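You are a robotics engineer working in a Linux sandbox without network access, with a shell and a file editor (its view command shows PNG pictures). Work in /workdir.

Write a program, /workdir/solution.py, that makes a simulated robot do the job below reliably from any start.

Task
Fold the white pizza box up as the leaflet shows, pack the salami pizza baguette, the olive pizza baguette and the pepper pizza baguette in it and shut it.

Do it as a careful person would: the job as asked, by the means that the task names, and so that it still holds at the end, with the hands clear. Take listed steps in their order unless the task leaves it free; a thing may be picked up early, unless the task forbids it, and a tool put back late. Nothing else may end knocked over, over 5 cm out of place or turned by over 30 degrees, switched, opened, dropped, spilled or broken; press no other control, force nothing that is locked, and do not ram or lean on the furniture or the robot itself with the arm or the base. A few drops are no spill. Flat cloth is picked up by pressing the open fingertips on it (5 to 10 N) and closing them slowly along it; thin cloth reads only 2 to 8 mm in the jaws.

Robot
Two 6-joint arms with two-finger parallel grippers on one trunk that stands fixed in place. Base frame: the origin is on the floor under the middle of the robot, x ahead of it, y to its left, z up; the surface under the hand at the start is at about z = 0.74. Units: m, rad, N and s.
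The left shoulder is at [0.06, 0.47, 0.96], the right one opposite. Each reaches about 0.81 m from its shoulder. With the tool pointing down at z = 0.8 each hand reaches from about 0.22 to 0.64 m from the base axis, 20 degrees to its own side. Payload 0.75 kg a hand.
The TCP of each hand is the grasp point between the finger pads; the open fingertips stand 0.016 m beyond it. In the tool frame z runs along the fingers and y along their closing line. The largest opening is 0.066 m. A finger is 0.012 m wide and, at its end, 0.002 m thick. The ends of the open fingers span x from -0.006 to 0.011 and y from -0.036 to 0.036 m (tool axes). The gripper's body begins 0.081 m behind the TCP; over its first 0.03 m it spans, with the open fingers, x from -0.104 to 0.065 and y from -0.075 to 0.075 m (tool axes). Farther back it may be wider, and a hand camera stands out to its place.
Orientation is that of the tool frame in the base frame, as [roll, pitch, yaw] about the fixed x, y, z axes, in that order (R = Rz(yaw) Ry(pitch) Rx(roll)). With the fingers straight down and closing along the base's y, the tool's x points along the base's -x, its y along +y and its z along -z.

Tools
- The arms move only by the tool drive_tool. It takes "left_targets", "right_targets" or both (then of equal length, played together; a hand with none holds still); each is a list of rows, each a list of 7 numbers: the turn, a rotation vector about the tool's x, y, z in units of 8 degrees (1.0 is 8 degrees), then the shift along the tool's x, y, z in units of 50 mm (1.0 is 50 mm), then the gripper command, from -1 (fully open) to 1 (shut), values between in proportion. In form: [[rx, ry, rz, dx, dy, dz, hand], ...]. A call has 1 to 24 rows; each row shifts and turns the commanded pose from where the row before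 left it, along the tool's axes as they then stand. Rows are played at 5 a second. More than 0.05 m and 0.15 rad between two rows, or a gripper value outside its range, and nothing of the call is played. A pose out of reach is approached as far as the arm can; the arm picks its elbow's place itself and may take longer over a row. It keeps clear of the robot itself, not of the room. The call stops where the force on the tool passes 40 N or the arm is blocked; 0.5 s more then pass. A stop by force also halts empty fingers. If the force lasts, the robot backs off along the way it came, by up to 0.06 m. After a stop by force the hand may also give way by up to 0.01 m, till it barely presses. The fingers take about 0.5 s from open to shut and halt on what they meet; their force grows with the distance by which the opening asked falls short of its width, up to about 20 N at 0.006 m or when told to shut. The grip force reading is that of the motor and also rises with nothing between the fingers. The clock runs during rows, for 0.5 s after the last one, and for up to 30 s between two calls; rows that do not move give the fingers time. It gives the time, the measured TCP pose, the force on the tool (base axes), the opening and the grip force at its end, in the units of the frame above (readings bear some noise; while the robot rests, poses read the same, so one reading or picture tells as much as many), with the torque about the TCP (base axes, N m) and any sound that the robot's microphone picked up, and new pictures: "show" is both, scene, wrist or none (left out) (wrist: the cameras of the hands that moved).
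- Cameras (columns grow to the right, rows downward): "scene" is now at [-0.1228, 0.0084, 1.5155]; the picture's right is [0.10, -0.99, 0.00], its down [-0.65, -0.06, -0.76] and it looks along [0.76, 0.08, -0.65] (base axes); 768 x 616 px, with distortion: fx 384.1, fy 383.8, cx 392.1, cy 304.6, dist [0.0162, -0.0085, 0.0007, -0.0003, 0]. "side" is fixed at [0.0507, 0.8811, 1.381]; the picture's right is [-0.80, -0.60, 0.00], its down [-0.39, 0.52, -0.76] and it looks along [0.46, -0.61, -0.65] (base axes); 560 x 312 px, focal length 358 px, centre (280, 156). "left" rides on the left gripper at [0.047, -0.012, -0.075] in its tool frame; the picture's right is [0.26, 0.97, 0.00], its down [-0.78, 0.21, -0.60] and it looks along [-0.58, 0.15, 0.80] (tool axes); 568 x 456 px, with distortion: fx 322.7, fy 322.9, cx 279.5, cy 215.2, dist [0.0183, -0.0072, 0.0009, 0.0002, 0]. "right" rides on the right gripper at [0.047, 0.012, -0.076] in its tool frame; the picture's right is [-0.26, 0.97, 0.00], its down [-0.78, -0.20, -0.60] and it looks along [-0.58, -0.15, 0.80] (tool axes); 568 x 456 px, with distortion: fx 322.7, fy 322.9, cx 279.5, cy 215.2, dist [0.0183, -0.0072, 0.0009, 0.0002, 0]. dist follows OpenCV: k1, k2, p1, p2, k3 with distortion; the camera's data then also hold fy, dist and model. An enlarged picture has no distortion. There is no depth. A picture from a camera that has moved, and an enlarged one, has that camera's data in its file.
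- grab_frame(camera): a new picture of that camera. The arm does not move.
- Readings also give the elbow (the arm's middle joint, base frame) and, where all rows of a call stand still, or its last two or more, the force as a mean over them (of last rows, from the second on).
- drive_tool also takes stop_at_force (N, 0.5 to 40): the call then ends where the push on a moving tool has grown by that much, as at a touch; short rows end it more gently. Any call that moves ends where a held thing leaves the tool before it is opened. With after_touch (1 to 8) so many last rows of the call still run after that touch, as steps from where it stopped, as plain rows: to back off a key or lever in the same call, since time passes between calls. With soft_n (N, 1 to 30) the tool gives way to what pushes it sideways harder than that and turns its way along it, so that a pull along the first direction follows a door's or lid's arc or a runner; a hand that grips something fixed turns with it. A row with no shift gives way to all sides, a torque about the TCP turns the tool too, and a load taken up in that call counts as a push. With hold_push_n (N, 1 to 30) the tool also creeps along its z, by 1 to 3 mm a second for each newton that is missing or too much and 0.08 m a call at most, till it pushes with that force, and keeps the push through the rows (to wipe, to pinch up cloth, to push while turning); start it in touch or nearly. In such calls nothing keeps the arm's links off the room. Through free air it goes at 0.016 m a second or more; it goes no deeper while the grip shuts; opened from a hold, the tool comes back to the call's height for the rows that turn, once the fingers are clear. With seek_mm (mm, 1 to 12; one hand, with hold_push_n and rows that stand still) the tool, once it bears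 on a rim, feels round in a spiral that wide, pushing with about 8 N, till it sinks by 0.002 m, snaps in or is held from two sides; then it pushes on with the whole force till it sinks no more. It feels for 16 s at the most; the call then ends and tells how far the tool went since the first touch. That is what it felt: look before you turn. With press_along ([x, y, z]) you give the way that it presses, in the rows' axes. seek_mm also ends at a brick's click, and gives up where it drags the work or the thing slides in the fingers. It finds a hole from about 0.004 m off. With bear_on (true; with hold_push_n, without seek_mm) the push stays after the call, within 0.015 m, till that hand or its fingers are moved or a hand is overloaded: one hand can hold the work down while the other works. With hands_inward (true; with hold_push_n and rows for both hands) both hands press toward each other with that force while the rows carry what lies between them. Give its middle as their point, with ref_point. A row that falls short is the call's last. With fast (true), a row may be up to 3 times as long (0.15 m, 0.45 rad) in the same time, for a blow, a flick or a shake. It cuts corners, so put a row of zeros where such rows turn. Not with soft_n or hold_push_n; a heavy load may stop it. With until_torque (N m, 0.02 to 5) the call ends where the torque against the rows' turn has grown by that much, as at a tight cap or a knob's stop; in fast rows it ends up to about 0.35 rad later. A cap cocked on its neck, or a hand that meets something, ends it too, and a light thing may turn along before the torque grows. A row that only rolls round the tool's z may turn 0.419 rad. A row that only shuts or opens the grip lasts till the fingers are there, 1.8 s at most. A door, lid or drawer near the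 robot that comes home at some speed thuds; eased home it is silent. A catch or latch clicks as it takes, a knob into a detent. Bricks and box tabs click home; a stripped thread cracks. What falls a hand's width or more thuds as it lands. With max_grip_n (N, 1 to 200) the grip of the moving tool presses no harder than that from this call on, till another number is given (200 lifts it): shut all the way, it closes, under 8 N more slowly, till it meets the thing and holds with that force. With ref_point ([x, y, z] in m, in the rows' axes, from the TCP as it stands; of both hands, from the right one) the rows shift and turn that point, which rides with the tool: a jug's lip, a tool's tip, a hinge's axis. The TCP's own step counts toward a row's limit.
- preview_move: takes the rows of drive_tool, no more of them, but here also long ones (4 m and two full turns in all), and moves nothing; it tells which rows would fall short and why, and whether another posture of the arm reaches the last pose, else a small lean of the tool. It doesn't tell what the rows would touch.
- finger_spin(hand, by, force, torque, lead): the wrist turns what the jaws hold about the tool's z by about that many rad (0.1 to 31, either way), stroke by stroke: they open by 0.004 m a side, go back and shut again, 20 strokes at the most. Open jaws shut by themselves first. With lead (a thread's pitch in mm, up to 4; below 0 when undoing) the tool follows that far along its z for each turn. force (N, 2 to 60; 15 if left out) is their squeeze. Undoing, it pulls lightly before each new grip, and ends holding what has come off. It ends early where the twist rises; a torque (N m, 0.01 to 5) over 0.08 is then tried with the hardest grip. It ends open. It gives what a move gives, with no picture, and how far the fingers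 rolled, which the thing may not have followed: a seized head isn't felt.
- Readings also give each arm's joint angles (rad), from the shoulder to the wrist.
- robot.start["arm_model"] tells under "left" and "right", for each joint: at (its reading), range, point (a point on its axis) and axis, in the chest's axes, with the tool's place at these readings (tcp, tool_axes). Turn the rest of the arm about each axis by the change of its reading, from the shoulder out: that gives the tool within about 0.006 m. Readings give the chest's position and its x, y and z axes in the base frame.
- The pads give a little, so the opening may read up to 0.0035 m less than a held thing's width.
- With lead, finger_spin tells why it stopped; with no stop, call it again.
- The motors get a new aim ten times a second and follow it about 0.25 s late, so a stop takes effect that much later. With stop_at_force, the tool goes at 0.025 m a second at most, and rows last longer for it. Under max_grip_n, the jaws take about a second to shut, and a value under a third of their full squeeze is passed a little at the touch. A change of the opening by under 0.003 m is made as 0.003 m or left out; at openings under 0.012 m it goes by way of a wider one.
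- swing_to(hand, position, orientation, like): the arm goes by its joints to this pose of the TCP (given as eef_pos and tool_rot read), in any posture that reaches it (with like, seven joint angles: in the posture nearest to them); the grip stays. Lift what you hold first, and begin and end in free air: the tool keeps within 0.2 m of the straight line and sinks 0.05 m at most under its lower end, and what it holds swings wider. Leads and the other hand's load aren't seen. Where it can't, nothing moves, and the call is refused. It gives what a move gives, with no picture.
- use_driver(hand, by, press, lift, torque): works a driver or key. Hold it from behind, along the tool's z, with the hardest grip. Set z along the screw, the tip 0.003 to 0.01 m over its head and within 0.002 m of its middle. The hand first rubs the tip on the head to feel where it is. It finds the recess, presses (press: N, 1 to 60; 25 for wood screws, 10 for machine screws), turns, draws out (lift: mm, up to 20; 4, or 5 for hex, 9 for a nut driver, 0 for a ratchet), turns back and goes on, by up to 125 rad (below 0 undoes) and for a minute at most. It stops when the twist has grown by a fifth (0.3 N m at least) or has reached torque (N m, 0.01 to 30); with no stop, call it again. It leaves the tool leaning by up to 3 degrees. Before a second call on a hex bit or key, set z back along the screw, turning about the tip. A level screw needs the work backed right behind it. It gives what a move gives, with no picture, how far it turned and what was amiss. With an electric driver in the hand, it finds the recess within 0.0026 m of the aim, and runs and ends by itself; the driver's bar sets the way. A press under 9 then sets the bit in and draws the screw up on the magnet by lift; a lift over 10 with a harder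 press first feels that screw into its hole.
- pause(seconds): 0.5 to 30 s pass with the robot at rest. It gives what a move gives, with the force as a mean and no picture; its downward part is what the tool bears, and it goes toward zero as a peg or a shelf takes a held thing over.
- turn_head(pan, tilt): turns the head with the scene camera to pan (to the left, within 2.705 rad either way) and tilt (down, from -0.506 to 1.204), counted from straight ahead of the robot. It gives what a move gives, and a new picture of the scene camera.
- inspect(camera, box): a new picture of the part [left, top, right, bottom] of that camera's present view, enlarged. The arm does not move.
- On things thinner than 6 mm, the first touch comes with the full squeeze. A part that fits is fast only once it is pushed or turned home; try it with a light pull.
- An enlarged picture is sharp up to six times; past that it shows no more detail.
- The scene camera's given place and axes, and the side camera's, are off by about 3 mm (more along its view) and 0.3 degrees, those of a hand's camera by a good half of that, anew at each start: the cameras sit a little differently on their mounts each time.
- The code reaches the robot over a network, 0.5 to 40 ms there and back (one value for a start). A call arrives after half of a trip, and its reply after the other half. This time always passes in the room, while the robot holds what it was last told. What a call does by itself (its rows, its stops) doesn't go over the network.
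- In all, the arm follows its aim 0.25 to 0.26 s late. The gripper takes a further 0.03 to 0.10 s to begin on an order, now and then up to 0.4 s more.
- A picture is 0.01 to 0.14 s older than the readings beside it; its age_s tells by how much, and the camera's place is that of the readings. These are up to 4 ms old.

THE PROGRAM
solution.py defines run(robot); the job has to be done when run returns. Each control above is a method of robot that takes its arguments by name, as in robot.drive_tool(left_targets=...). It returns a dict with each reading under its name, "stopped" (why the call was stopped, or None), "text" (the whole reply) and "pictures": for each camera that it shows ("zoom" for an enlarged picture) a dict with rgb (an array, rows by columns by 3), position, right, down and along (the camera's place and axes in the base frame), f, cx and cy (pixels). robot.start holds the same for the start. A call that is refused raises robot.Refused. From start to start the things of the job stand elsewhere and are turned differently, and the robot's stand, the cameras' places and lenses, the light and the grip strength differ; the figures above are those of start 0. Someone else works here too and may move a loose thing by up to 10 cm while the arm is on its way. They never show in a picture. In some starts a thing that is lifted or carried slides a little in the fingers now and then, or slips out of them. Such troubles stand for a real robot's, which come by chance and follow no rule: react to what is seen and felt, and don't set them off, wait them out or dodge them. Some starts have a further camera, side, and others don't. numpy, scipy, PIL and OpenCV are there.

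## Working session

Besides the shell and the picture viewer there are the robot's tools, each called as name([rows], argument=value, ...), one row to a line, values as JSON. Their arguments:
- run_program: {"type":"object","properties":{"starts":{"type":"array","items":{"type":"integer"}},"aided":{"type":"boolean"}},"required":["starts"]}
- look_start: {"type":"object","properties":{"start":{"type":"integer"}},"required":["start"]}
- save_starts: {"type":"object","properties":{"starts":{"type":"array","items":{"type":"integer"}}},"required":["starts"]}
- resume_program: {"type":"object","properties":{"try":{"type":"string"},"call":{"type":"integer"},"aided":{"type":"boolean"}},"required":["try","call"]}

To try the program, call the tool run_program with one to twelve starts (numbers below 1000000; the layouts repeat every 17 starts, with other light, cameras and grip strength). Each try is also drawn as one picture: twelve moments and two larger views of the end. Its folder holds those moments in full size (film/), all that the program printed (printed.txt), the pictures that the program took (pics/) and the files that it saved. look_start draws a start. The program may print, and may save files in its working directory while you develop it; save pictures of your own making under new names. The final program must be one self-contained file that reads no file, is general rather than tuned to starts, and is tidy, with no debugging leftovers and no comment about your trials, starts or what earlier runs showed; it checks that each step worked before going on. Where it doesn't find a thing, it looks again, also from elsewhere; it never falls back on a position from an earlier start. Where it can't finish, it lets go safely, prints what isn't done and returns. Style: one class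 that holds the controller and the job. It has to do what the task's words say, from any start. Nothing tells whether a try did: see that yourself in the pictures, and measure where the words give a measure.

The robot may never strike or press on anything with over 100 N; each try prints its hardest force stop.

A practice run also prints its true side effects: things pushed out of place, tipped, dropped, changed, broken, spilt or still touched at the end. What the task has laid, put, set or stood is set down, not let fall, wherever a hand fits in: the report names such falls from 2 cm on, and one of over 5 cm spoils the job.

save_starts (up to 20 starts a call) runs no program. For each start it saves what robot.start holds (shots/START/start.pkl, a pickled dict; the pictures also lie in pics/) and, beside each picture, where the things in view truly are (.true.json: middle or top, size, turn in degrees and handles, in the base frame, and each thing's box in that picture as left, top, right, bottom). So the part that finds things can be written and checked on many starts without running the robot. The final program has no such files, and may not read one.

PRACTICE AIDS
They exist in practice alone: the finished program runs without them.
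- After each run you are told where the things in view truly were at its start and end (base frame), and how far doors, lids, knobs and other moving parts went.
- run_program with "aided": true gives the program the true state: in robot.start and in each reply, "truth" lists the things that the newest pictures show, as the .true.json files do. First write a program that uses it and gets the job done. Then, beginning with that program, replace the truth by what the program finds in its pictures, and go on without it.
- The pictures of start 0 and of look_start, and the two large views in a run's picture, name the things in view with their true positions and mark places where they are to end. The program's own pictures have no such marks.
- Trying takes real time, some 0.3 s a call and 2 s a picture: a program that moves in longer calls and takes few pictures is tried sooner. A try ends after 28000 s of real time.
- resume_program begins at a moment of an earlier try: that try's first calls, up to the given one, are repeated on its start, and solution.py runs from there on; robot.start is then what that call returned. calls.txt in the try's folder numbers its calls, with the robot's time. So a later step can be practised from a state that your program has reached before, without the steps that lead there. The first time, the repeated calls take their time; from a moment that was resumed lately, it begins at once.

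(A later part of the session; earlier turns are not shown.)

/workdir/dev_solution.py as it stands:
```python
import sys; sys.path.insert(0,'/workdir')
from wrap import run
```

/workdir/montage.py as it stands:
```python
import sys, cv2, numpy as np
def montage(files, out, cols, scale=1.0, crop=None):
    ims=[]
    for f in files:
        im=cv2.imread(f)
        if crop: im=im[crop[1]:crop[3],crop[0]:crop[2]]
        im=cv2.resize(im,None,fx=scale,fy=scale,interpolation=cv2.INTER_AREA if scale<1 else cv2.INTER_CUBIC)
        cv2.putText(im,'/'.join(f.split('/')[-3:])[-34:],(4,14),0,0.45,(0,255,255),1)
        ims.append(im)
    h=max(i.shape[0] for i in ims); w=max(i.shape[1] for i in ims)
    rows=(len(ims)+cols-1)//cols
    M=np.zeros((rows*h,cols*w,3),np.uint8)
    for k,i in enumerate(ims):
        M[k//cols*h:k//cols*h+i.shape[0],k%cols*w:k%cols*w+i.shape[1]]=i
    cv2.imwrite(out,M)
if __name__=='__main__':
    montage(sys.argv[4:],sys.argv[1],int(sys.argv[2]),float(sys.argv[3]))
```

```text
truly, at the start (base frame, m): white pizza box middle [0.447, 0.224, 0.741], turned 11.0 degrees; salami pizza baguette middle [0.534, -0.117, 0.754], turned 91.0 degrees; white pizza box inside top [0.446, 0.226, 0.743], turned 11.0 degrees; olive pizza baguette middle [0.454, -0.112, 0.754], turned 89.0 degrees; pepper pizza baguette middle [0.374, -0.108, 0.754], turned 87.0 degrees; white pizza box left side middle [0.318, 0.199, 0.741], turned to 0.0 degrees (shut 90.0, open 0.0); baking tray middle [0.454, -0.112, 0.746], turned 89.0 degrees; white pizza box back wall middle [0.421, 0.353, 0.741], turned to -0.0 degrees (shut 90.0, open 0.0); white pizza box left back ear middle [0.293, 0.327, 0.741], turned to 0.0 degrees (shut 90.0, open 0.0); white pizza box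 front wall middle [0.472, 0.096, 0.741], turned to -0.0 degrees (shut 90.0, open 0.0); white pizza box left front ear middle [0.344, 0.069, 0.741], turned to 0.0 degrees (shut 90.0, open 0.0); white pizza box right side middle [0.575, 0.25, 0.741], turned to 0.0 degrees (shut 90.0, open 0.0); white pizza box wall top middle [0.478, 0.068, 0.741], turned to -0.0 degrees (shut 90.0, open 0.0); white pizza box inner wall middle [0.483, 0.042, 0.741], turned to 0.0 degrees (shut 90.0, open 0.0); white pizza box right back ear middle [0.549, 0.378, 0.741], turned to 0.0 degrees (shut 90.0, open 0.0); white pizza box right front ear middle [0.601, 0.12, 0.741], turned to -0.0 degrees (shut 90.0, open 0.0)
truly, at the end (base frame, m): white pizza box middle [0.423, 0.169, 0.741], turned -2.0 degrees; salami pizza baguette middle [0.485, 0.17, 0.753], turned 89.0 degrees; white pizza box inside top [0.423, 0.17, 0.743], turned -2.0 degrees; olive pizza baguette middle [0.36, 0.168, 0.753], turned 89.0 degrees; pepper pizza baguette middle [0.422, 0.166, 0.753], turned 89.0 degrees; blue t-shirt middle [0.49, -0.395, 0.779], its own corners (two of the hem, then the upper outer ends) [[0.409, -0.39, 0.746], [0.485, -0.372, 0.745], [0.506, -0.493, 0.745], [0.429, -0.322, 0.747]], the middle of its top edge [0.582, -0.448, 0.746], 17% lying open; white tub middle [0.481, -0.405, 0.777], turned -90.0 degrees; green shorts middle [0.477, 0.867, 0.777], its own corners (two of the hem, then the upper outer ends) [[0.425, 0.876, 0.745], [0.43, 0.759, 0.745], [0.538, 0.744, 0.747], [0.565, 0.894, 0.747]], the middle of its top edge [0.493, 0.789, 0.745], 18% lying open; red tub middle [0.476, 0.858, 0.777], turned -90.0 degrees
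truly, parts that move: white pizza box left side turns from 90 (shut) to 0 (open) degrees: 0 at the start, 0 to 142.2 on the way, 89.4 at the end; white pizza box back wall turns from 90 (shut) to 0 (open) degrees: -0 at the start, -0.5 to 90.5 on the way, 90.5 at the end; white pizza box left back ear turns from 90 (shut) to 0 (open) degrees: 0 at the start, -13.7 to 150.3 on the way, 90.8 at the end; white pizza box front wall turns from 90 (shut) to 0 (open) degrees: -0 at the start, -1.1 to 90.6 on the way, 89.4 at the end; white pizza box left front ear turns from 90 (shut) to 0 (open) degrees: 0 at the start, -13.4 to 145.5 on the way, 89.6 at the end; white pizza box right side turns from 90 (shut) to 0 (open) degrees: 0 at the start, 0 to 143.9 on the way, 89.4 at the end; white pizza box wall top turns from 90 (shut) to 0 (open) degrees: -0 at the start, -0.2 to 97.3 on the way, 90.1 at the end; white pizza box inner wall turns from 90 (shut) to 0 (open) degrees: 0 at the start, 0 to 108.8 on the way, 89.1 at the end
The box is folded, packed and shut.

start 197: the program ran to its end; ended at 1574 s after 630 calls; force stops 0; side effects: none; picture: runs/088_start197/film.png
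truly, at the start (base frame, m): white pizza box middle [0.466, 0.331, 0.741], turned -5.0 degrees; salami pizza baguette middle [0.556, -0.006, 0.754], turned 103.0 degrees; white pizza box inside top [0.466, 0.332, 0.743], turned -5.0 degrees; olive pizza baguette middle [0.477, -0.018, 0.754], turned 101.0 degrees; pepper pizza baguette middle [0.398, -0.03, 0.754], turned 99.0 degrees; white pizza box left front ear middle [0.325, 0.209, 0.741], turned to -0.0 degrees (shut 90.0, open 0.0); white pizza box left side middle [0.335, 0.341, 0.741], turned to 0.0 degrees (shut 90.0, open 0.0); white pizza box front wall middle [0.456, 0.2, 0.741], turned to -0.0 degrees (shut 90.0, open 0.0); white pizza box wall top middle [0.453, 0.172, 0.741], turned to -0.0 degrees (shut 90.0, open 0.0); white pizza box inner wall middle [0.451, 0.145, 0.741], turned to 0.0 degrees (shut 90.0, open 0.0); white tub middle [0.481, -0.305, 0.777], turned -90.0 degrees; blue t-shirt middle [0.49, -0.295, 0.779], its own corners (two of the hem, then the upper outer ends) [[0.409, -0.29, 0.746], [0.485, -0.272, 0.745], [0.506, -0.393, 0.745], [0.429, -0.222, 0.747]], the middle of its top edge [0.582, -0.348, 0.746], 17% lying open; white pizza box left back ear middle [0.346, 0.471, 0.741], turned to 0.0 degrees (shut 90.0, open 0.0); white pizza box right front ear middle [0.586, 0.188, 0.741], turned to -0.0 degrees (shut 90.0, open 0.0); white pizza box back wall middle [0.477, 0.461, 0.741], turned to -0.0 degrees (shut 90.0, open 0.0); white pizza box right side middle [0.597, 0.32, 0.741], turned to 0.0 degrees (shut 90.0, open 0.0)
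truly, at the end (base frame, m): white pizza box middle [0.413, 0.226, 0.741], turned 0.0 degrees; salami pizza baguette middle [0.474, 0.228, 0.753], turned 90.0 degrees; white pizza box inside top [0.413, 0.227, 0.743], turned 0.0 degrees; olive pizza baguette middle [0.35, 0.225, 0.753], turned 91.0 degrees; pepper pizza baguette middle [0.412, 0.228, 0.753], turned 91.0 degrees; white pizza box left back ear middle [0.334, 0.328, 0.766], turned to 91.2 degrees (shut 90.0, open 0.0); white pizza box back wall middle [0.413, 0.332, 0.766], turned to 90.5 degrees (shut 90.0, open 0.0)
truly, parts that move: white pizza box left front ear turns from 90 (shut) to 0 (open) degrees: -0 at the start, -12 to 150.1 on the way, 89.6 at the end; white pizza box left side turns from 90 (shut) to 0 (open) degrees: 0 at the start, 0 to 141.6 on the way, 89.4 at the end; white pizza box front wall turns from 90 (shut) to 0 (open) degrees: -0 at the start, -0 to 90.5 on the way, 89.4 at the end; white pizza box wall top turns from 90 (shut) to 0 (open) degrees: -0 at the start, -0.2 to 97.4 on the way, 90.9 at the end; white pizza box inner wall turns from 90 (shut) to 0 (open) degrees: 0 at the start, 0 to 109.3 on the way, 88.2 at the end; white pizza box left back ear turns from 90 (shut) to 0 (open) degrees: 0 at the start, -12.3 to 150.6 on the way, 91.2 at the end; white pizza box right front ear turns from 90 (shut) to 0 (open) degrees: -0 at the start, -16.8 to 146.2 on the way, 89.6 at the end; white pizza box back wall turns from 90 (shut) to 0 (open) degrees: -0 at the start, -0.7 to 90.5 on the way, 90.5 at the end
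Trying to pack the salami baguette: the salami baguette is out of reach.
Trying to pack the salami baguette: the salami baguette is out of reach.
The box is folded, packed and shut.

start 198: the program ran to its end; ended at 1684 s after 683 calls; force stops 0; side effects: none; picture: runs/088_start198/film.png
truly, at the start (base frame, m): white pizza box middle [0.463, 0.219, 0.741], turned -2.0 degrees; salami pizza baguette middle [0.573, -0.129, 0.754], turned 90.0 degrees; white pizza box inside top [0.463, 0.221, 0.743], turned -2.0 degrees; olive pizza baguette middle [0.493, -0.123, 0.754], turned 88.0 degrees; pepper pizza baguette middle [0.413, -0.117, 0.754], turned 86.0 degrees; baking tray middle [0.493, -0.123, 0.746], turned 88.0 degrees; white pizza box inner wall middle [0.457, 0.033, 0.741], turned to 0.0 degrees (shut 90.0, open 0.0); white pizza box left side middle [0.332, 0.224, 0.741], turned to 0.0 degrees (shut 90.0, open 0.0); white pizza box left front ear middle [0.328, 0.091, 0.741], turned to -0.0 degrees (shut 90.0, open 0.0); white pizza box wall top middle [0.458, 0.06, 0.741], turned to -0.0 degrees (shut 90.0, open 0.0); white pizza box left back ear middle [0.337, 0.354, 0.741], turned to 0.0 degrees (shut 90.0, open 0.0); white pizza box front wall middle [0.458, 0.088, 0.741], turned to -0.0 degrees (shut 90.0, open 0.0); white pizza box back wall middle [0.468, 0.35, 0.741], turned to -0.0 degrees (shut 90.0, open 0.0); white pizza box left lid wing middle [0.351, 0.484, 0.741], turned to 0.0 degrees (shut 90.0, open 0.0); white pizza box right front ear middle [0.589, 0.082, 0.741], turned to -0.0 degrees (shut 90.0, open 0.0); white pizza box right side middle [0.594, 0.214, 0.741], turned to 0.0 degrees (shut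 90.0, open 0.0)
truly, at the end (base frame, m): white pizza box middle [0.416, 0.171, 0.741], turned -1.0 degrees; salami pizza baguette middle [0.478, 0.17, 0.753], turned 89.0 degrees; olive pizza baguette middle [0.351, 0.17, 0.753], turned 88.0 degrees; pepper pizza baguette middle [0.414, 0.167, 0.753], turned 89.0 degrees; blue t-shirt middle [0.49, -0.395, 0.779], its own corners (two of the hem, then the upper outer ends) [[0.409, -0.39, 0.746], [0.485, -0.372, 0.745], [0.507, -0.493, 0.745], [0.429, -0.322, 0.747]], the middle of its top edge [0.582, -0.448, 0.746], 17% lying open; white tub middle [0.481, -0.405, 0.777], turned -90.0 degrees; green shorts middle [0.476, 0.868, 0.777], its own corners (two of the hem, then the upper outer ends) [[0.424, 0.876, 0.745], [0.429, 0.759, 0.745], [0.538, 0.745, 0.747], [0.564, 0.894, 0.747]], the middle of its top edge [0.493, 0.79, 0.745], 18% lying open; red tub middle [0.476, 0.858, 0.777], turned -90.0 degrees; white pizza box left back ear middle [0.339, 0.275, 0.766], turned to 91.3 degrees (shut 90.0, open 0.0)
truly, parts that move: white pizza box inner wall turns from 90 (shut) to 0 (open) degrees: 0 at the start, 0 to 110.1 on the way, 89.1 at the end; white pizza box left side turns from 90 (shut) to 0 (open) degrees: 0 at the start, 0 to 140.8 on the way, 89.4 at the end; white pizza box left front ear turns from 90 (shut) to 0 (open) degrees: -0 at the start, -10.3 to 150.7 on the way, 89.6 at the end; white pizza box wall top turns from 90 (shut) to 0 (open) degrees: -0 at the start, -0.1 to 97.4 on the way, 90.1 at the end; white pizza box left back ear turns from 90 (shut) to 0 (open) degrees: 0 at the start, -10.6 to 150.7 on the way, 91.3 at the end; white pizza box front wall turns from 90 (shut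) to 0 (open) degrees: -0 at the start, -1.2 to 90.6 on the way, 89.4 at the end; white pizza box back wall turns from 90 (shut) to 0 (open) degrees: -0 at the start, -0.7 to 90.5 on the way, 90.3 at the end; white pizza box left lid wing turns from 90 (shut) to 0 (open) degrees: 0 at the start, 0 to 147.3 on the way, 87.9 at the end
The box is folded, packed and shut.
```

```bash
cd /workdir && F=""; for s in 187 188 189 190 191 192 193 194 195 196 197 198; do F="$F $(ls runs/088_start$s/pics/*_zoom.png | sort -t/ -k4 -n | tail -1)"; done; python3 montage.py m1.png 4 0.52 $F; python3 -c "
import cv2;print(cv2.imread('m1.png').shape)"; grep -n -i "stop" runs/088_start187/calls.txt | head; ls runs/088_start187
```

```text
(957, 1596, 3)
calls.txt
film
film.png
pics
printed.txt
solution.py
```

View /workdir/m1.png

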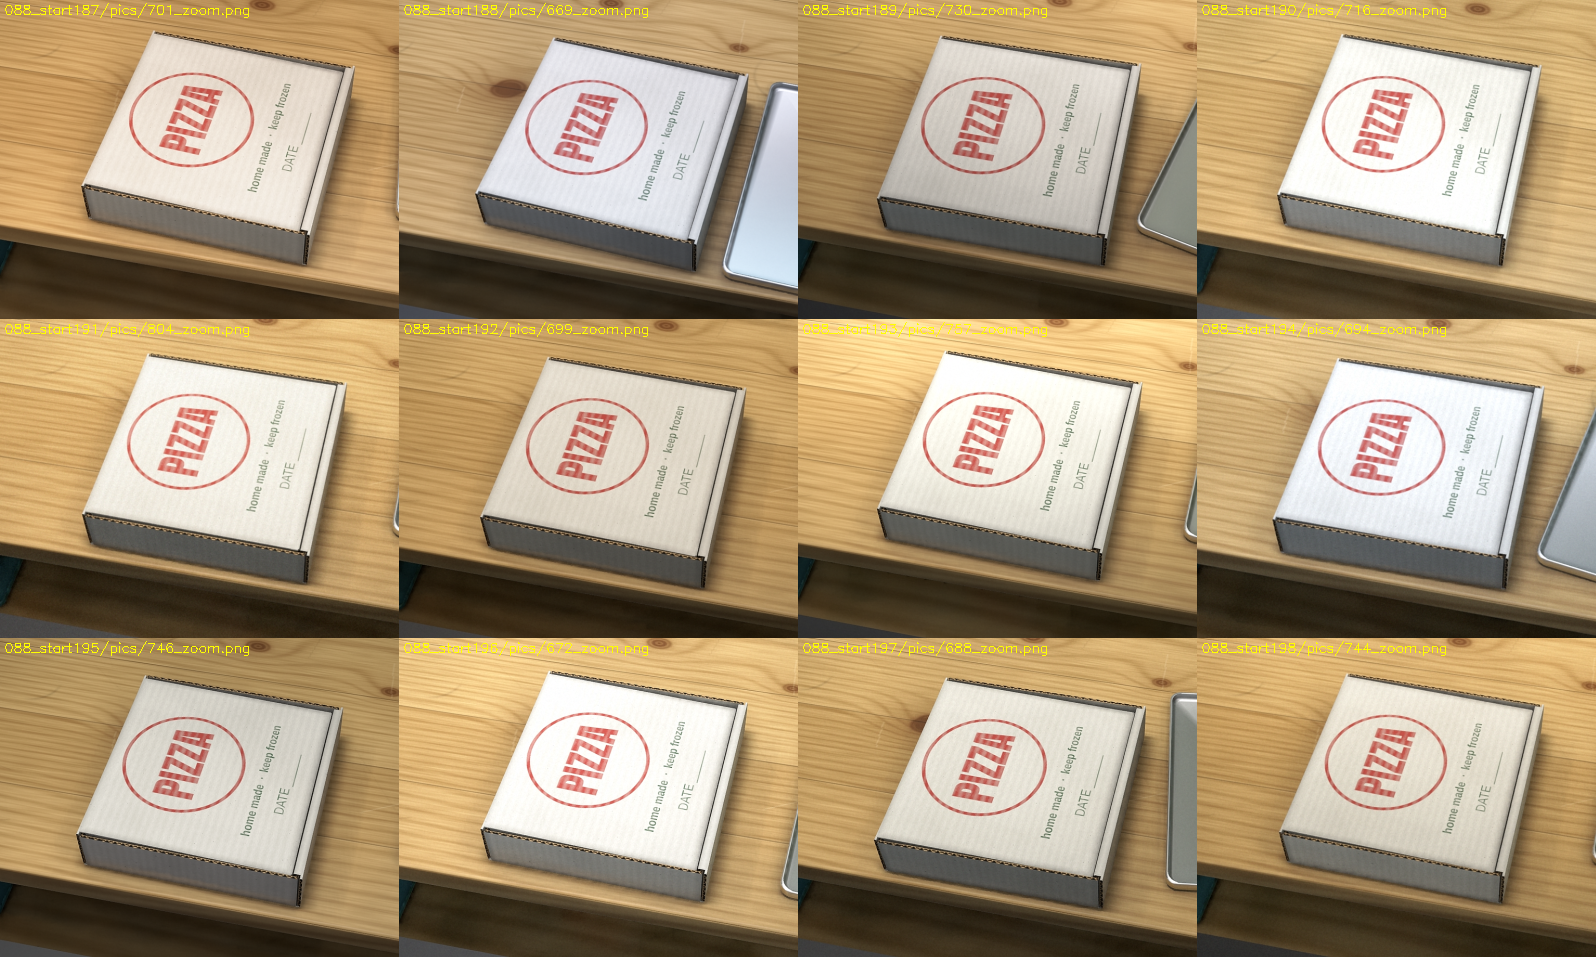

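run_program(starts=[199,200,201,202,203])

```text
start 199: the program ran to its end; ended at 1021 s after 400 calls; force stops 0; side effects: none; picture: runs/089_start199/film.png
truly, at the start (base frame, m): white pizza box middle [0.452, 0.033, 0.741], turned -3.0 degrees; salami pizza baguette middle [0.438, -0.314, 0.754], turned -82.0 degrees; white pizza box inside top [0.452, 0.035, 0.743], turned -3.0 degrees; olive pizza baguette middle [0.518, -0.309, 0.754], turned -84.0 degrees; pepper pizza baguette middle [0.598, -0.303, 0.754], turned -86.0 degrees; white pizza box left side middle [0.321, 0.04, 0.741], turned to 0.0 degrees (shut 90.0, open 0.0); white pizza box inner wall middle [0.442, -0.153, 0.741], turned to 0.0 degrees (shut 90.0, open 0.0); white pizza box wall top middle [0.443, -0.126, 0.741], turned to -0.0 degrees (shut 90.0, open 0.0); baking tray middle [0.518, -0.309, 0.746], turned -84.0 degrees; white pizza box left front ear middle [0.314, -0.092, 0.741], turned to -0.0 degrees (shut 90.0, open 0.0); white pizza box front wall middle [0.445, -0.098, 0.741], turned to -0.0 degrees (shut 90.0, open 0.0); white pizza box left back ear middle [0.328, 0.171, 0.741], turned to 0.0 degrees (shut 90.0, open 0.0); white pizza box back wall middle [0.459, 0.164, 0.741], turned to -0.0 degrees (shut 90.0, open 0.0); white pizza box right front ear middle [0.575, -0.106, 0.741], turned to -0.0 degrees (shut 90.0, open 0.0); white pizza box left lid wing middle [0.345, 0.3, 0.741], turned to 0.0 degrees (shut 90.0, open 0.0); white pizza box right side middle [0.583, 0.026, 0.741], turned to 0.0 degrees (shut 90.0, open 0.0)
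truly, at the end (base frame, m): white pizza box middle [0.41, 0.087, 0.742], turned -4.0 degrees; salami pizza baguette middle [0.438, -0.314, 0.754], turned -82.0 degrees; white pizza box inside top [0.41, 0.089, 0.743], turned -4.0 degrees; olive pizza baguette middle [0.518, -0.309, 0.754], turned -84.0 degrees; pepper pizza baguette middle [0.598, -0.303, 0.754], turned -86.0 degrees; blue t-shirt middle [0.49, -0.595, 0.779], its own corners (two of the hem, then the upper outer ends) [[0.409, -0.59, 0.746], [0.485, -0.572, 0.745], [0.506, -0.693, 0.745], [0.429, -0.522, 0.747]], the middle of its top edge [0.582, -0.648, 0.746], 17% lying open; green shorts middle [0.477, 0.667, 0.777], its own corners (two of the hem, then the upper outer ends) [[0.425, 0.676, 0.745], [0.43, 0.559, 0.745], [0.538, 0.544, 0.747], [0.565, 0.694, 0.747]], the middle of its top edge [0.493, 0.589, 0.745], 18% lying open; white tub middle [0.481, -0.605, 0.777], turned -90.0 degrees; red tub middle [0.476, 0.658, 0.777], turned -90.0 degrees; white pizza box lid flap middle [0.433, 0.465, 0.742], turned to 0.1 degrees (shut 90.0, open 0.0); white pizza box left lid wing middle [0.305, 0.355, 0.742], turned to 0.2 degrees (shut 90.0, open 0.0); white pizza box lid middle [0.426, 0.344, 0.742], turned to -1.5 degrees (shut 90.0, open 0.0)
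truly, parts that move: white pizza box left side turns from 90 (shut) to 0 (open) degrees: 0 at the start, 0 to 141.6 on the way, 84.6 at the end; white pizza box inner wall turns from 90 (shut) to 0 (open) degrees: 0 at the start, 0 to 0.3 on the way, 0.3 at the end; white pizza box wall top turns from 90 (shut) to 0 (open) degrees: -0 at the start, -0.2 to 0.4 on the way, 0.1 at the end; white pizza box left front ear turns from 90 (shut) to 0 (open) degrees: -0 at the start, -12.1 to 147 on the way, 87.2 at the end; white pizza box front wall turns from 90 (shut) to 0 (open) degrees: -0 at the start, -0.6 to 0.4 on the way, -0.5 at the end; white pizza box left back ear turns from 90 (shut) to 0 (open) degrees: 0 at the start, -12.4 to 150.7 on the way, 84.6 at the end; white pizza box back wall turns from 90 (shut) to 0 (open) degrees: -0 at the start, -0.4 to 14.5 on the way, 1.4 at the end; white pizza box right front ear turns from 90 (shut) to 0 (open) degrees: -0 at the start, -17.7 to 0.3 on the way, -2.2 at the end
Trying to fold the ears in: the left arm doesn't reach.
Trying to fold the ears in: the left arm doesn't reach.
Trying to fold the ears in: the left arm doesn't reach.
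Stopped: could not fold the ears in. Not done: fold the ears in, lock the front wall, raise the lid, fold the near wing in, fold the far wing in, fold the flap in, let go of the box, pack the salami baguette, pack the olive baguette, pack the pepper baguette, put the tray back, shut the lid.

start 200: the program ran to its end; ended at 1613 s after 658 calls; force stops 0; side effects: none; picture: runs/089_start200/film.png
truly, at the start (base frame, m): white pizza box middle [0.509, 0.273, 0.741], turned 13.0 degrees; salami pizza baguette middle [0.413, -0.076, 0.754], turned -82.0 degrees; white pizza box inside top [0.509, 0.274, 0.743], turned 13.0 degrees; olive pizza baguette middle [0.493, -0.071, 0.754], turned -84.0 degrees; pepper pizza baguette middle [0.573, -0.065, 0.754], turned -86.0 degrees; white pizza box back wall middle [0.478, 0.4, 0.741], turned to -0.0 degrees (shut 90.0, open 0.0); white pizza box left back ear middle [0.351, 0.369, 0.741], turned to 0.0 degrees (shut 90.0, open 0.0); baking tray middle [0.493, -0.071, 0.746], turned -84.0 degrees; white pizza box left side middle [0.381, 0.242, 0.741], turned to 0.0 degrees (shut 90.0, open 0.0); white pizza box lid middle [0.449, 0.523, 0.741], turned to 0.0 degrees (shut 90.0, open 0.0); white pizza box left lid wing middle [0.33, 0.498, 0.741], turned to 0.0 degrees (shut 90.0, open 0.0); white pizza box right back ear middle [0.606, 0.43, 0.741], turned to 0.0 degrees (shut 90.0, open 0.0); white pizza box left front ear middle [0.412, 0.113, 0.741], turned to -0.0 degrees (shut 90.0, open 0.0); white pizza box right side middle [0.636, 0.303, 0.741], turned to 0.0 degrees (shut 90.0, open 0.0); white pizza box right lid wing middle [0.566, 0.554, 0.741], turned to 0.0 degrees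 (shut 90.0, open 0.0); white pizza box front wall middle [0.539, 0.145, 0.741], turned to -0.0 degrees (shut 90.0, open 0.0)
truly, at the end (base frame, m): white pizza box middle [0.47, 0.18, 0.741], turned -2.0 degrees; salami pizza baguette middle [0.529, 0.171, 0.753], turned -96.0 degrees; white pizza box inside top [0.47, 0.182, 0.743], turned -2.0 degrees; olive pizza baguette middle [0.406, 0.175, 0.753], turned -85.0 degrees; pepper pizza baguette middle [0.47, 0.177, 0.753], turned -91.0 degrees
truly, parts that move: white pizza box back wall turns from 90 (shut) to 0 (open) degrees: -0 at the start, -0.8 to 90.6 on the way, 90.6 at the end; white pizza box left back ear turns from 90 (shut) to 0 (open) degrees: 0 at the start, -11.8 to 150.3 on the way, 92.4 at the end; white pizza box left side turns from 90 (shut) to 0 (open) degrees: 0 at the start, 0 to 141.4 on the way, 89.4 at the end; white pizza box lid turns from 90 (shut) to 0 (open) degrees: 0 at the start, -2.2 to 92.9 on the way, 91.2 at the end; white pizza box left lid wing turns from 90 (shut) to 0 (open) degrees: 0 at the start, 0 to 145.5 on the way, 87.9 at the end; white pizza box right back ear turns from 90 (shut) to 0 (open) degrees: 0 at the start, -14.3 to 150.8 on the way, 92.4 at the end; white pizza box left front ear turns from 90 (shut) to 0 (open) degrees: -0 at the start, -11.5 to 149.5 on the way, 89.6 at the end; white pizza box right side turns from 90 (shut) to 0 (open) degrees: 0 at the start, 0 to 142.5 on the way, 89.4 at the end
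Trying to shut the lid: the lid catches.
The box is folded, packed and shut.

start 201: the program ran to its end; ended at 1491 s after 587 calls; force stops 0; side effects: none; picture: runs/089_start201/film.png
truly, at the start (base frame, m): white pizza box middle [0.447, 0.131, 0.741], turned -8.0 degrees; salami pizza baguette middle [0.441, -0.216, 0.754], turned -86.0 degrees; white pizza box inside top [0.448, 0.133, 0.743], turned -8.0 degrees; olive pizza baguette middle [0.521, -0.216, 0.754], turned -88.0 degrees; pepper pizza baguette middle [0.601, -0.216, 0.754], turned -90.0 degrees; white pizza box inner wall middle [0.42, -0.053, 0.741], turned to 0.0 degrees (shut 90.0, open 0.0); white pizza box left side middle [0.318, 0.15, 0.741], turned to 0.0 degrees (shut 90.0, open 0.0); white pizza box left front ear middle [0.298, 0.019, 0.741], turned to -0.0 degrees (shut 90.0, open 0.0); white pizza box wall top middle [0.424, -0.026, 0.741], turned to -0.0 degrees (shut 90.0, open 0.0); white pizza box front wall middle [0.428, 0.001, 0.741], turned to -0.0 degrees (shut 90.0, open 0.0); baking tray middle [0.521, -0.216, 0.746], turned -88.0 degrees; white pizza box left back ear middle [0.337, 0.28, 0.741], turned to 0.0 degrees (shut 90.0, open 0.0); white pizza box back wall middle [0.467, 0.261, 0.741], turned to -0.0 degrees (shut 90.0, open 0.0); white pizza box right front ear middle [0.557, -0.019, 0.741], turned to -0.0 degrees (shut 90.0, open 0.0); white pizza box right side middle [0.577, 0.112, 0.741], turned to 0.0 degrees (shut 90.0, open 0.0); white pizza box right back ear middle [0.596, 0.241, 0.741], turned to 0.0 degrees (shut 90.0, open 0.0)
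truly, at the end (base frame, m): white pizza box middle [0.426, 0.092, 0.741], turned -2.0 degrees; salami pizza baguette middle [0.486, 0.091, 0.753], turned -88.0 degrees; white pizza box inside top [0.426, 0.094, 0.743], turned -2.0 degrees; olive pizza baguette middle [0.35, 0.093, 0.753], turned -94.0 degrees; pepper pizza baguette middle [0.424, 0.094, 0.753], turned -92.0 degrees; blue t-shirt middle [0.49, -0.495, 0.779], its own corners (two of the hem, then the upper outer ends) [[0.409, -0.49, 0.746], [0.485, -0.472, 0.745], [0.506, -0.593, 0.745], [0.429, -0.422, 0.747]], the middle of its top edge [0.582, -0.548, 0.746], 17% lying open; white tub middle [0.481, -0.505, 0.777], turned -90.0 degrees; green shorts middle [0.476, 0.771, 0.777], its own corners (two of the hem, then the upper outer ends) [[0.424, 0.78, 0.745], [0.429, 0.662, 0.745], [0.538, 0.648, 0.747], [0.565, 0.797, 0.747]], the middle of its top edge [0.493, 0.693, 0.745], 18% lying open; red tub middle [0.476, 0.762, 0.777], turned -90.0 degrees
truly, parts that move: white pizza box inner wall turns from 90 (shut) to 0 (open) degrees: 0 at the start, 0 to 109.3 on the way, 88.1 at the end; white pizza box left side turns from 90 (shut) to 0 (open) degrees: 0 at the start, 0 to 141.1 on the way, 89.4 at the end; white pizza box left front ear turns from 90 (shut) to 0 (open) degrees: -0 at the start, -11 to 143.5 on the way, 89.6 at the end; white pizza box wall top turns from 90 (shut) to 0 (open) degrees: -0 at the start, -0.2 to 95.9 on the way, 91.1 at the end; white pizza box front wall turns from 90 (shut) to 0 (open) degrees: -0 at the start, -0.2 to 90.5 on the way, 89.4 at the end; white pizza box left back ear turns from 90 (shut) to 0 (open) degrees: 0 at the start, -11.3 to 150.1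 on the way, 90 at the end; white pizza box back wall turns from 90 (shut) to 0 (open) degrees: -0 at the start, -0.4 to 90.5 on the way, 90.5 at the end; white pizza box right front ear turns from 90 (shut) to 0 (open) degrees: -0 at the start, -14.5 to 139.8 on the way, 89.6 at the end
The box is folded, packed and shut.

start 202: the program ran to its end; ended at 1539 s after 611 calls; force stops 0; side effects: none; picture: runs/089_start202/film.png
truly, at the start (base frame, m): white pizza box middle [0.499, 0.267, 0.741], turned -2.0 degrees; salami pizza baguette middle [0.464, -0.073, 0.754], turned -85.0 degrees; white pizza box inside top [0.499, 0.268, 0.743], turned -2.0 degrees; olive pizza baguette middle [0.544, -0.071, 0.754], turned -87.0 degrees; pepper pizza baguette middle [0.624, -0.07, 0.754], turned -89.0 degrees; white pizza box left side middle [0.367, 0.272, 0.741], turned to 0.0 degrees (shut 90.0, open 0.0); white pizza box left front ear middle [0.362, 0.139, 0.741], turned to -0.0 degrees (shut 90.0, open 0.0); white pizza box front wall middle [0.493, 0.135, 0.741], turned to -0.0 degrees (shut 90.0, open 0.0); white pizza box wall top middle [0.492, 0.107, 0.741], turned to -0.0 degrees (shut 90.0, open 0.0); white pizza box left back ear middle [0.373, 0.402, 0.741], turned to 0.0 degrees (shut 90.0, open 0.0); baking tray middle [0.544, -0.071, 0.746], turned -87.0 degrees; white pizza box inner wall middle [0.491, 0.08, 0.741], turned to 0.0 degrees (shut 90.0, open 0.0); white pizza box back wall middle [0.504, 0.398, 0.741], turned to -0.0 degrees (shut 90.0, open 0.0); blue t-shirt middle [0.49, -0.345, 0.779], its own corners (two of the hem, then the upper outer ends) [[0.409, -0.34, 0.746], [0.485, -0.322, 0.745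], [0.506, -0.443, 0.745], [0.429, -0.272, 0.747]], the middle of its top edge [0.582, -0.398, 0.746], 17% lying open; white tub middle [0.481, -0.355, 0.777], turned -90.0 degrees; white pizza box right side middle [0.63, 0.261, 0.741], turned to 0.0 degrees (shut 90.0, open 0.0)
truly, at the end (base frame, m): white pizza box middle [0.421, 0.168, 0.741], turned -1.0 degrees; salami pizza baguette middle [0.481, 0.163, 0.753], turned -96.0 degrees; white pizza box inside top [0.421, 0.17, 0.743], turned -1.0 degrees; olive pizza baguette middle [0.356, 0.164, 0.753], turned -79.0 degrees; pepper pizza baguette middle [0.422, 0.172, 0.753], turned -91.0 degrees; blue t-shirt middle [0.49, -0.345, 0.779], its own corners (two of the hem, then the upper outer ends) [[0.409, -0.34, 0.746], [0.485, -0.322, 0.745], [0.506, -0.443, 0.745], [0.429, -0.272, 0.747]], the middle of its top edge [0.582, -0.398, 0.746], 17% lying open; white tub middle [0.481, -0.355, 0.777], turned -90.0 degrees; white pizza box left back ear middle [0.344, 0.272, 0.766], turned to 91.0 degrees (shut 90.0, open 0.0)
truly, parts that move: white pizza box left side turns from 90 (shut) to 0 (open) degrees: 0 at the start, 0 to 142.1 on the way, 89.4 at the end; white pizza box left front ear turns from 90 (shut) to 0 (open) degrees: -0 at the start, -13 to 151.4 on the way, 89.6 at the end; white pizza box front wall turns from 90 (shut) to 0 (open) degrees: -0 at the start, -0.4 to 90.6 on the way, 89.4 at the end; white pizza box wall top turns from 90 (shut) to 0 (open) degrees: -0 at the start, -0.1 to 97.4 on the way, 88.7 at the end; white pizza box left back ear turns from 90 (shut) to 0 (open) degrees: 0 at the start, -13.3 to 149.5 on the way, 91 at the end; white pizza box inner wall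 turns from 90 (shut) to 0 (open) degrees: 0 at the start, 0 to 109.4 on the way, 90.5 at the end; white pizza box back wall turns from 90 (shut) to 0 (open) degrees: -0 at the start, -0.7 to 90.5 on the way, 90.5 at the end; white pizza box right side turns from 90 (shut) to 0 (open) degrees: 0 at the start, 0 to 143.4 on the way, 89.4 at the end
The box is folded, packed and shut.

start 203: the program ran to its end; ended at 1583 s after 621 calls; force stops 0; side effects: none; picture: runs/089_start203/film.png
truly, at the start (base frame, m): white pizza box middle [0.447, 0.169, 0.741], turned -2.0 degrees; salami pizza baguette middle [0.464, -0.155, 0.754], turned -95.0 degrees; white pizza box inside top [0.447, 0.171, 0.743], turned -2.0 degrees; olive pizza baguette middle [0.543, -0.168, 0.754], turned -97.0 degrees; pepper pizza baguette middle [0.622, -0.181, 0.754], turned -99.0 degrees; white pizza box left side middle [0.316, 0.172, 0.741], turned to 0.0 degrees (shut 90.0, open 0.0); white pizza box front wall middle [0.443, 0.038, 0.741], turned to -0.0 degrees (shut 90.0, open 0.0); white pizza box left front ear middle [0.312, 0.04, 0.741], turned to -0.0 degrees (shut 90.0, open 0.0); white pizza box wall top middle [0.443, 0.01, 0.741], turned to -0.0 degrees (shut 90.0, open 0.0); white pizza box inner wall middle [0.442, -0.018, 0.741], turned to 0.0 degrees (shut 90.0, open 0.0); white pizza box back wall middle [0.451, 0.3, 0.741], turned to -0.0 degrees (shut 90.0, open 0.0); white pizza box left back ear middle [0.32, 0.303, 0.741], turned to 0.0 degrees (shut 90.0, open 0.0); white pizza box right side middle [0.578, 0.165, 0.741], turned to 0.0 degrees (shut 90.0, open 0.0); white pizza box right front ear middle [0.574, 0.033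, 0.741], turned to -0.0 degrees (shut 90.0, open 0.0); white pizza box right back ear middle [0.581, 0.296, 0.741], turned to 0.0 degrees (shut 90.0, open 0.0); white pizza box lid middle [0.454, 0.426, 0.741], turned to 0.0 degrees (shut 90.0, open 0.0)
truly, at the end (base frame, m): white pizza box middle [0.421, 0.145, 0.741], turned -3.0 degrees; salami pizza baguette middle [0.483, 0.142, 0.753], turned -87.0 degrees; white pizza box inside top [0.421, 0.147, 0.743], turned -3.0 degrees; olive pizza baguette middle [0.359, 0.152, 0.753], turned -97.0 degrees; pepper pizza baguette middle [0.42, 0.142, 0.753], turned -93.0 degrees; blue t-shirt middle [0.49, -0.445, 0.779], its own corners (two of the hem, then the upper outer ends) [[0.409, -0.44, 0.746], [0.485, -0.422, 0.745], [0.506, -0.543, 0.745], [0.429, -0.372, 0.747]], the middle of its top edge [0.582, -0.498, 0.746], 17% lying open; white tub middle [0.481, -0.455, 0.777], turned -90.0 degrees; green shorts middle [0.477, 0.817, 0.777], its own corners (two of the hem, then the upper outer ends) [[0.425, 0.826, 0.745], [0.43, 0.709, 0.745], [0.538, 0.694, 0.747], [0.565, 0.844, 0.747]], the middle of its top edge [0.493, 0.739, 0.745], 18% lying open; red tub middle [0.476, 0.808, 0.777], turned -90.0 degrees
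truly, parts that move: white pizza box left side turns from 90 (shut) to 0 (open) degrees: 0 at the start, 0 to 142.1 on the way, 89.4 at the end; white pizza box front wall turns from 90 (shut) to 0 (open) degrees: -0 at the start, -0.1 to 90.6 on the way, 89.4 at the end; white pizza box left front ear turns from 90 (shut) to 0 (open) degrees: -0 at the start, -13 to 144.6 on the way, 89.6 at the end; white pizza box wall top turns from 90 (shut) to 0 (open) degrees: -0 at the start, -0.2 to 97.2 on the way, 90.8 at the end; white pizza box inner wall turns from 90 (shut) to 0 (open) degrees: 0 at the start, 0 to 109.7 on the way, 88.3 at the end; white pizza box back wall turns from 90 (shut) to 0 (open) degrees: -0 at the start, -0.7 to 90.5 on the way, 90.5 at the end; white pizza box left back ear turns from 90 (shut) to 0 (open) degrees: 0 at the start, -13.3 to 150.7 on the way, 90.8 at the end; white pizza box right side turns from 90 (shut) to 0 (open) degrees: 0 at the start, 0 to 143.8 on the way, 89.4 at the end
The box is folded, packed and shut.
```

View /workdir/runs/089_start199/film.png

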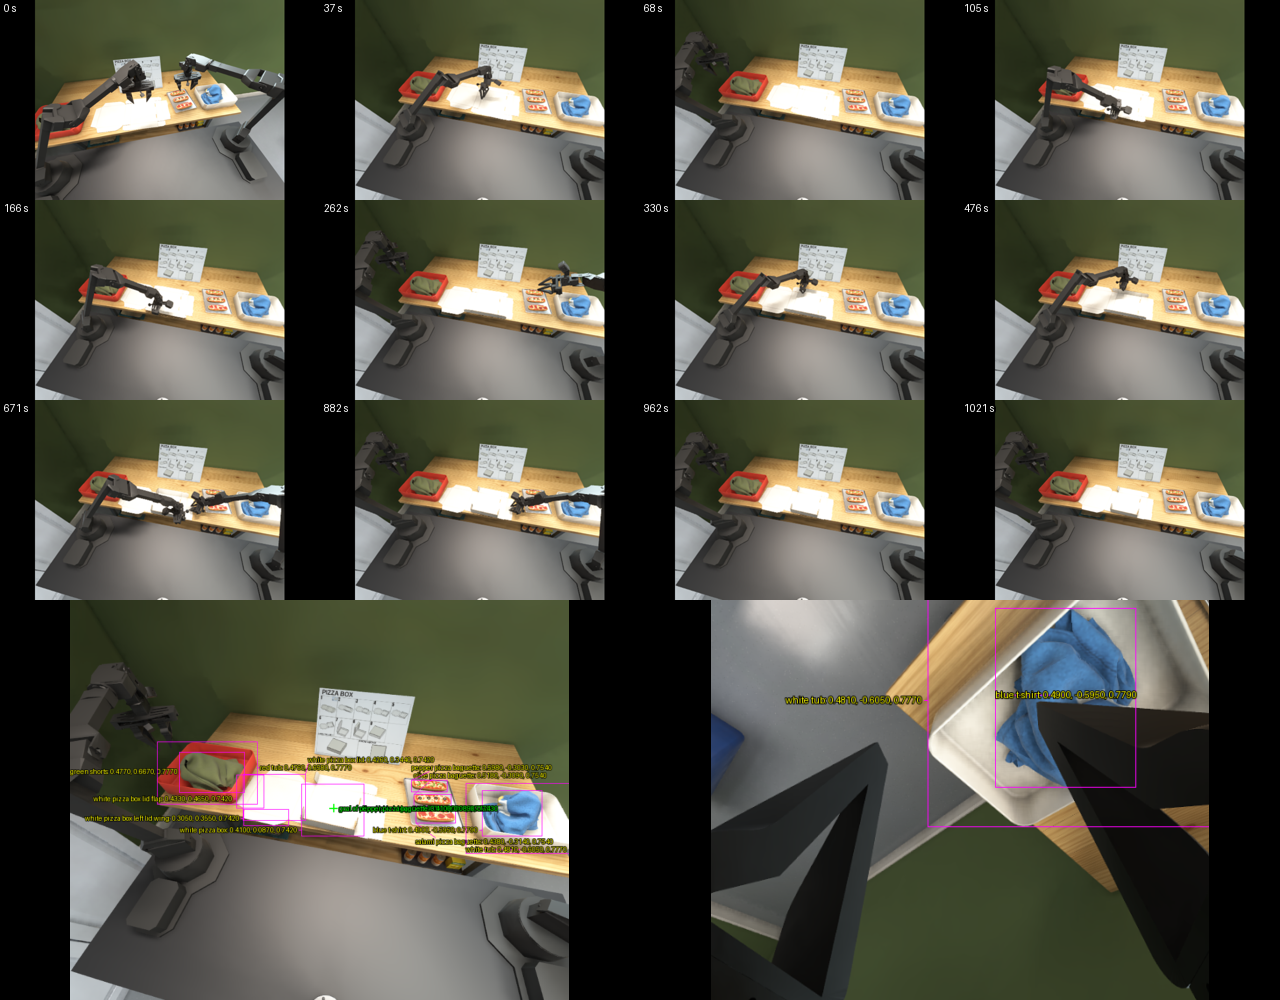

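```bash
cd /workdir
for d in runs/0[678]*/; do n=${d##*start}; n=${n%/}; if [ $((n % 17)) -eq 12 ]; then echo "$d $(grep -c . $d/printed.txt) $(tail -1 $d/printed.txt | cut -c1-60)"; [ -f $d/log.txt ] && grep -h "TABLE" $d/log.txt; [ -f $d/log.txt ] && grep -A7 "fold_front_ear far" $d/log.txt | grep LOOK | cut -c1-90; fi; done; sed -n 1,19p dry2.py | cut -c1-220; awk '{print $1,$2,$4}' runs/089_start199/calls.txt | sed -n 225,400p | awk '{printf "%s:%s ", $1, substr($3,1,4)}'
```

```text
runs/061_start12/ 0 
runs/062_start12/ 3 dev stop at call 82
   9    14   TABLE edge 0.290 free [-0.207, 0.497]
runs/063_start12/ 3 dev stop at call 449
   9    14   TABLE edge 0.290 free [-0.207, 0.497]
 185   457     LOOK ok 0.86 (0.2s) box [411.  93.] -0.7 err [-2.6  1.4] 0.1 |NS 84/85 FS 8
 233   582     LOOK ok 0.96 (0.2s) box [402.  99.] 0.8 err [-3.6  1.5] 0.1 |NS 86/86 FS 85
runs/065_start29/ 6 dev stop at call 517
   9    13   TABLE edge 0.296 free [-0.203, 0.501]
 235   554     LOOK ok 0.91 (0.2s) box [407.  92.] -0.7 err [-0.1  2. ] 0.4 |NS 83/84 FS 8
runs/066_start46/ 4 The box is folded, packed and shut.
   9    13   TABLE edge 0.298 free [-0.206, 0.498]
 248   594     LOOK ok 0.87 (0.2s) box [401.  94.] 0.4 err [-0.4  1.4] -0.1 |NS 82/83 FS 8
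runs/075_start63/ 8 dev stop at call 460
   9    12   TABLE edge 0.296 free [-0.207, 0.499]
 231   614     LOOK ok 0.94 (0.2s) box [407.  96.] -1.0 err [1.1 1.9] 0.1 |NS 84/84 FS 85/
runs/077_start80/ 2 The box is folded, packed and shut.
   9    12   TABLE edge 0.298 free [-0.216, 0.49]
 233   624     LOOK ok 0.87 (0.2s) box [410.  85.] 0.6 err [ 2.3 -2. ] 0.0 |NS 84/85 FS 86
 277   745     LOOK ok 0.98 (0.2s) box [386.  92.] 6.3 err [ 1.2 -2.2] -0.0 |NS 85/85 FS 8
runs/079_start114/ 1 The box is folded, packed and shut.
runs/089_start199/ 4 Stopped: could not fold the ears in. Not done: fold the ears
"""dry run of job.py on a perfect robot: python3 dry2.py layouts..."""
import sys,pickle,json,glob,traceback,collections
from job import *
import job,boxm
np.set_printoptions(precision=0,suppress=True,linewidth=190)
EDGE={0:.352,7:.345,13:.35}
class Dry(BoxPacker):
    def __init__(s,i):
        st=pickle.load(open('/workdir/shots/%d/start.pkl'%i,'rb'));s.i=i;s.init=True
        T={t['name']:t for f in glob.glob('/workdir/shots/%s/pics/*.true.json'%i) for t in (lambda j:j if isinstance(j,list) else j['things'])(json.load(open(f)))}
        super().__init__(SimpleNamespace(start=st));s.init=False
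        c,B=boxm.true_box(T);s.state[BOX]=(*c,np.radians(heading(B[:,0])))
        t=T.get('baking tray',{'centre':[.543,-.168],'yaw':90});s.tray0=[vec(*t['centre'][:2],.74),t['yaw']%180-90];s.food={}
        for k,n in enumerate(SLOTS):
            t=T.get(n+' pizza baguette',{'centre':[.463+.08*k,-.168],'yaw':90});s.food[n]=(vec(*t['centre'][:2],.74),t['yaw']%180)
        s.worst={};s.notes=[];s.rows=0
        for a in s.arms: a.pinched=False
    def note(s,k,v,limit):
        st=[f.name for f in traceback.extract_stack() if f.filename.endswith('job.py') and f.name not in('run','attempt','<lambda>','follow','shift','set_jaws','arrive','crease','approach','take','press_down','hold_open_
225:insp 226:grab 227:driv 228:driv 229:driv 230:driv 231:driv 232:driv 233:paus 234:paus 235:driv 236:driv 237:driv 238:insp 239:driv 240:driv 241:insp 242:grab 243:driv 244:driv 245:driv 246:driv 247:paus 248:paus 249:driv 250:driv 251:driv 252:insp 253:swin 254:driv 255:driv 256:driv 257:insp 258:driv 259:driv 260:insp 261:grab 262:driv 263:driv 264:driv 265:driv 266:driv 267:driv 268:driv 269:driv 270:insp 271:grab 272:driv 273:driv 274:driv 275:driv 276:driv 277:paus 278:paus 279:driv 280:driv 281:driv 282:insp 283:swin 284:driv 285:driv 286:driv 287:insp 288:driv 289:driv 290:insp 291:grab 292:driv 293:driv 294:driv 295:driv 296:driv 297:driv 298:driv 299:driv 300:driv 301:insp 302:grab 303:driv 304:driv 305:driv 306:driv 307:driv 308:driv 309:paus 310:paus 311:driv 312:driv 313:driv 314:insp 315:swin 316:driv 317:driv 318:driv 319:insp 320:driv 321:driv 322:insp 323:grab 324:driv 325:driv 326:driv 327:driv 328:driv 329:driv 330:driv 331:driv 332:insp 333:grab 334:driv 335:driv 336:driv 337:swin 338:driv 339:driv 340:driv 341:driv 342:driv 343:driv 344:turn 345:insp 346:insp 347:driv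 348:driv 349:insp 350:grab 351:driv 352:driv 353:driv 354:driv 355:driv 356:driv 357:driv 358:driv 359:insp 360:grab 361:driv 362:driv 363:driv 364:swin 365:driv 366:driv 367:driv 368:driv 369:driv 370:driv 371:turn 372:insp 373:insp 374:driv 375:driv 376:insp 377:grab 378:driv 379:driv 380:driv 381:driv 382:driv 383:driv 384:driv 385:driv 386:insp 387:grab 388:driv 389:driv 390:driv 391:swin 392:driv 393:driv 394:driv 395:driv 396:driv 397:driv 398:turn 399:insp 400:insp 
```

```bash
cd /workdir && cp dev.json dev_slips.json && echo '{"until":4,"oracle":false,"misses":2,"film":["fold_front_ear"]}' > dev.json && cp dev_solution.py solution.py && ls runs/089_start199/pics/*.png | awk -F/ '{print $NF}' | awk -F_ '$1>=240' | tr '\n' ' '
```

```text
245_zoom.png 249_zoom.png 250_left.png 263_zoom.png 266_zoom.png 267_left.png 280_zoom.png 283_zoom.png 284_left.png 296_zoom.png 301_zoom.png 304_zoom.png 305_right.png 314_zoom.png 315_left.png 327_zoom.png 333_zoom.png 336_zoom.png 337_right.png 347_zoom.png 348_left.png 361_zoom.png 366_zoom.png 369_zoom.png 370_right.png 380_zoom.png 381_left.png 392_scene.png 393_zoom.png 394_zoom.png 397_zoom.png 398_right.png 407_zoom.png 408_left.png 420_scene.png 421_zoom.png 422_zoom.png 425_zoom.png 426_right.png 435_zoom.png 436_left.png 447_scene.png 448_zoom.png 449_zoom.png 
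```

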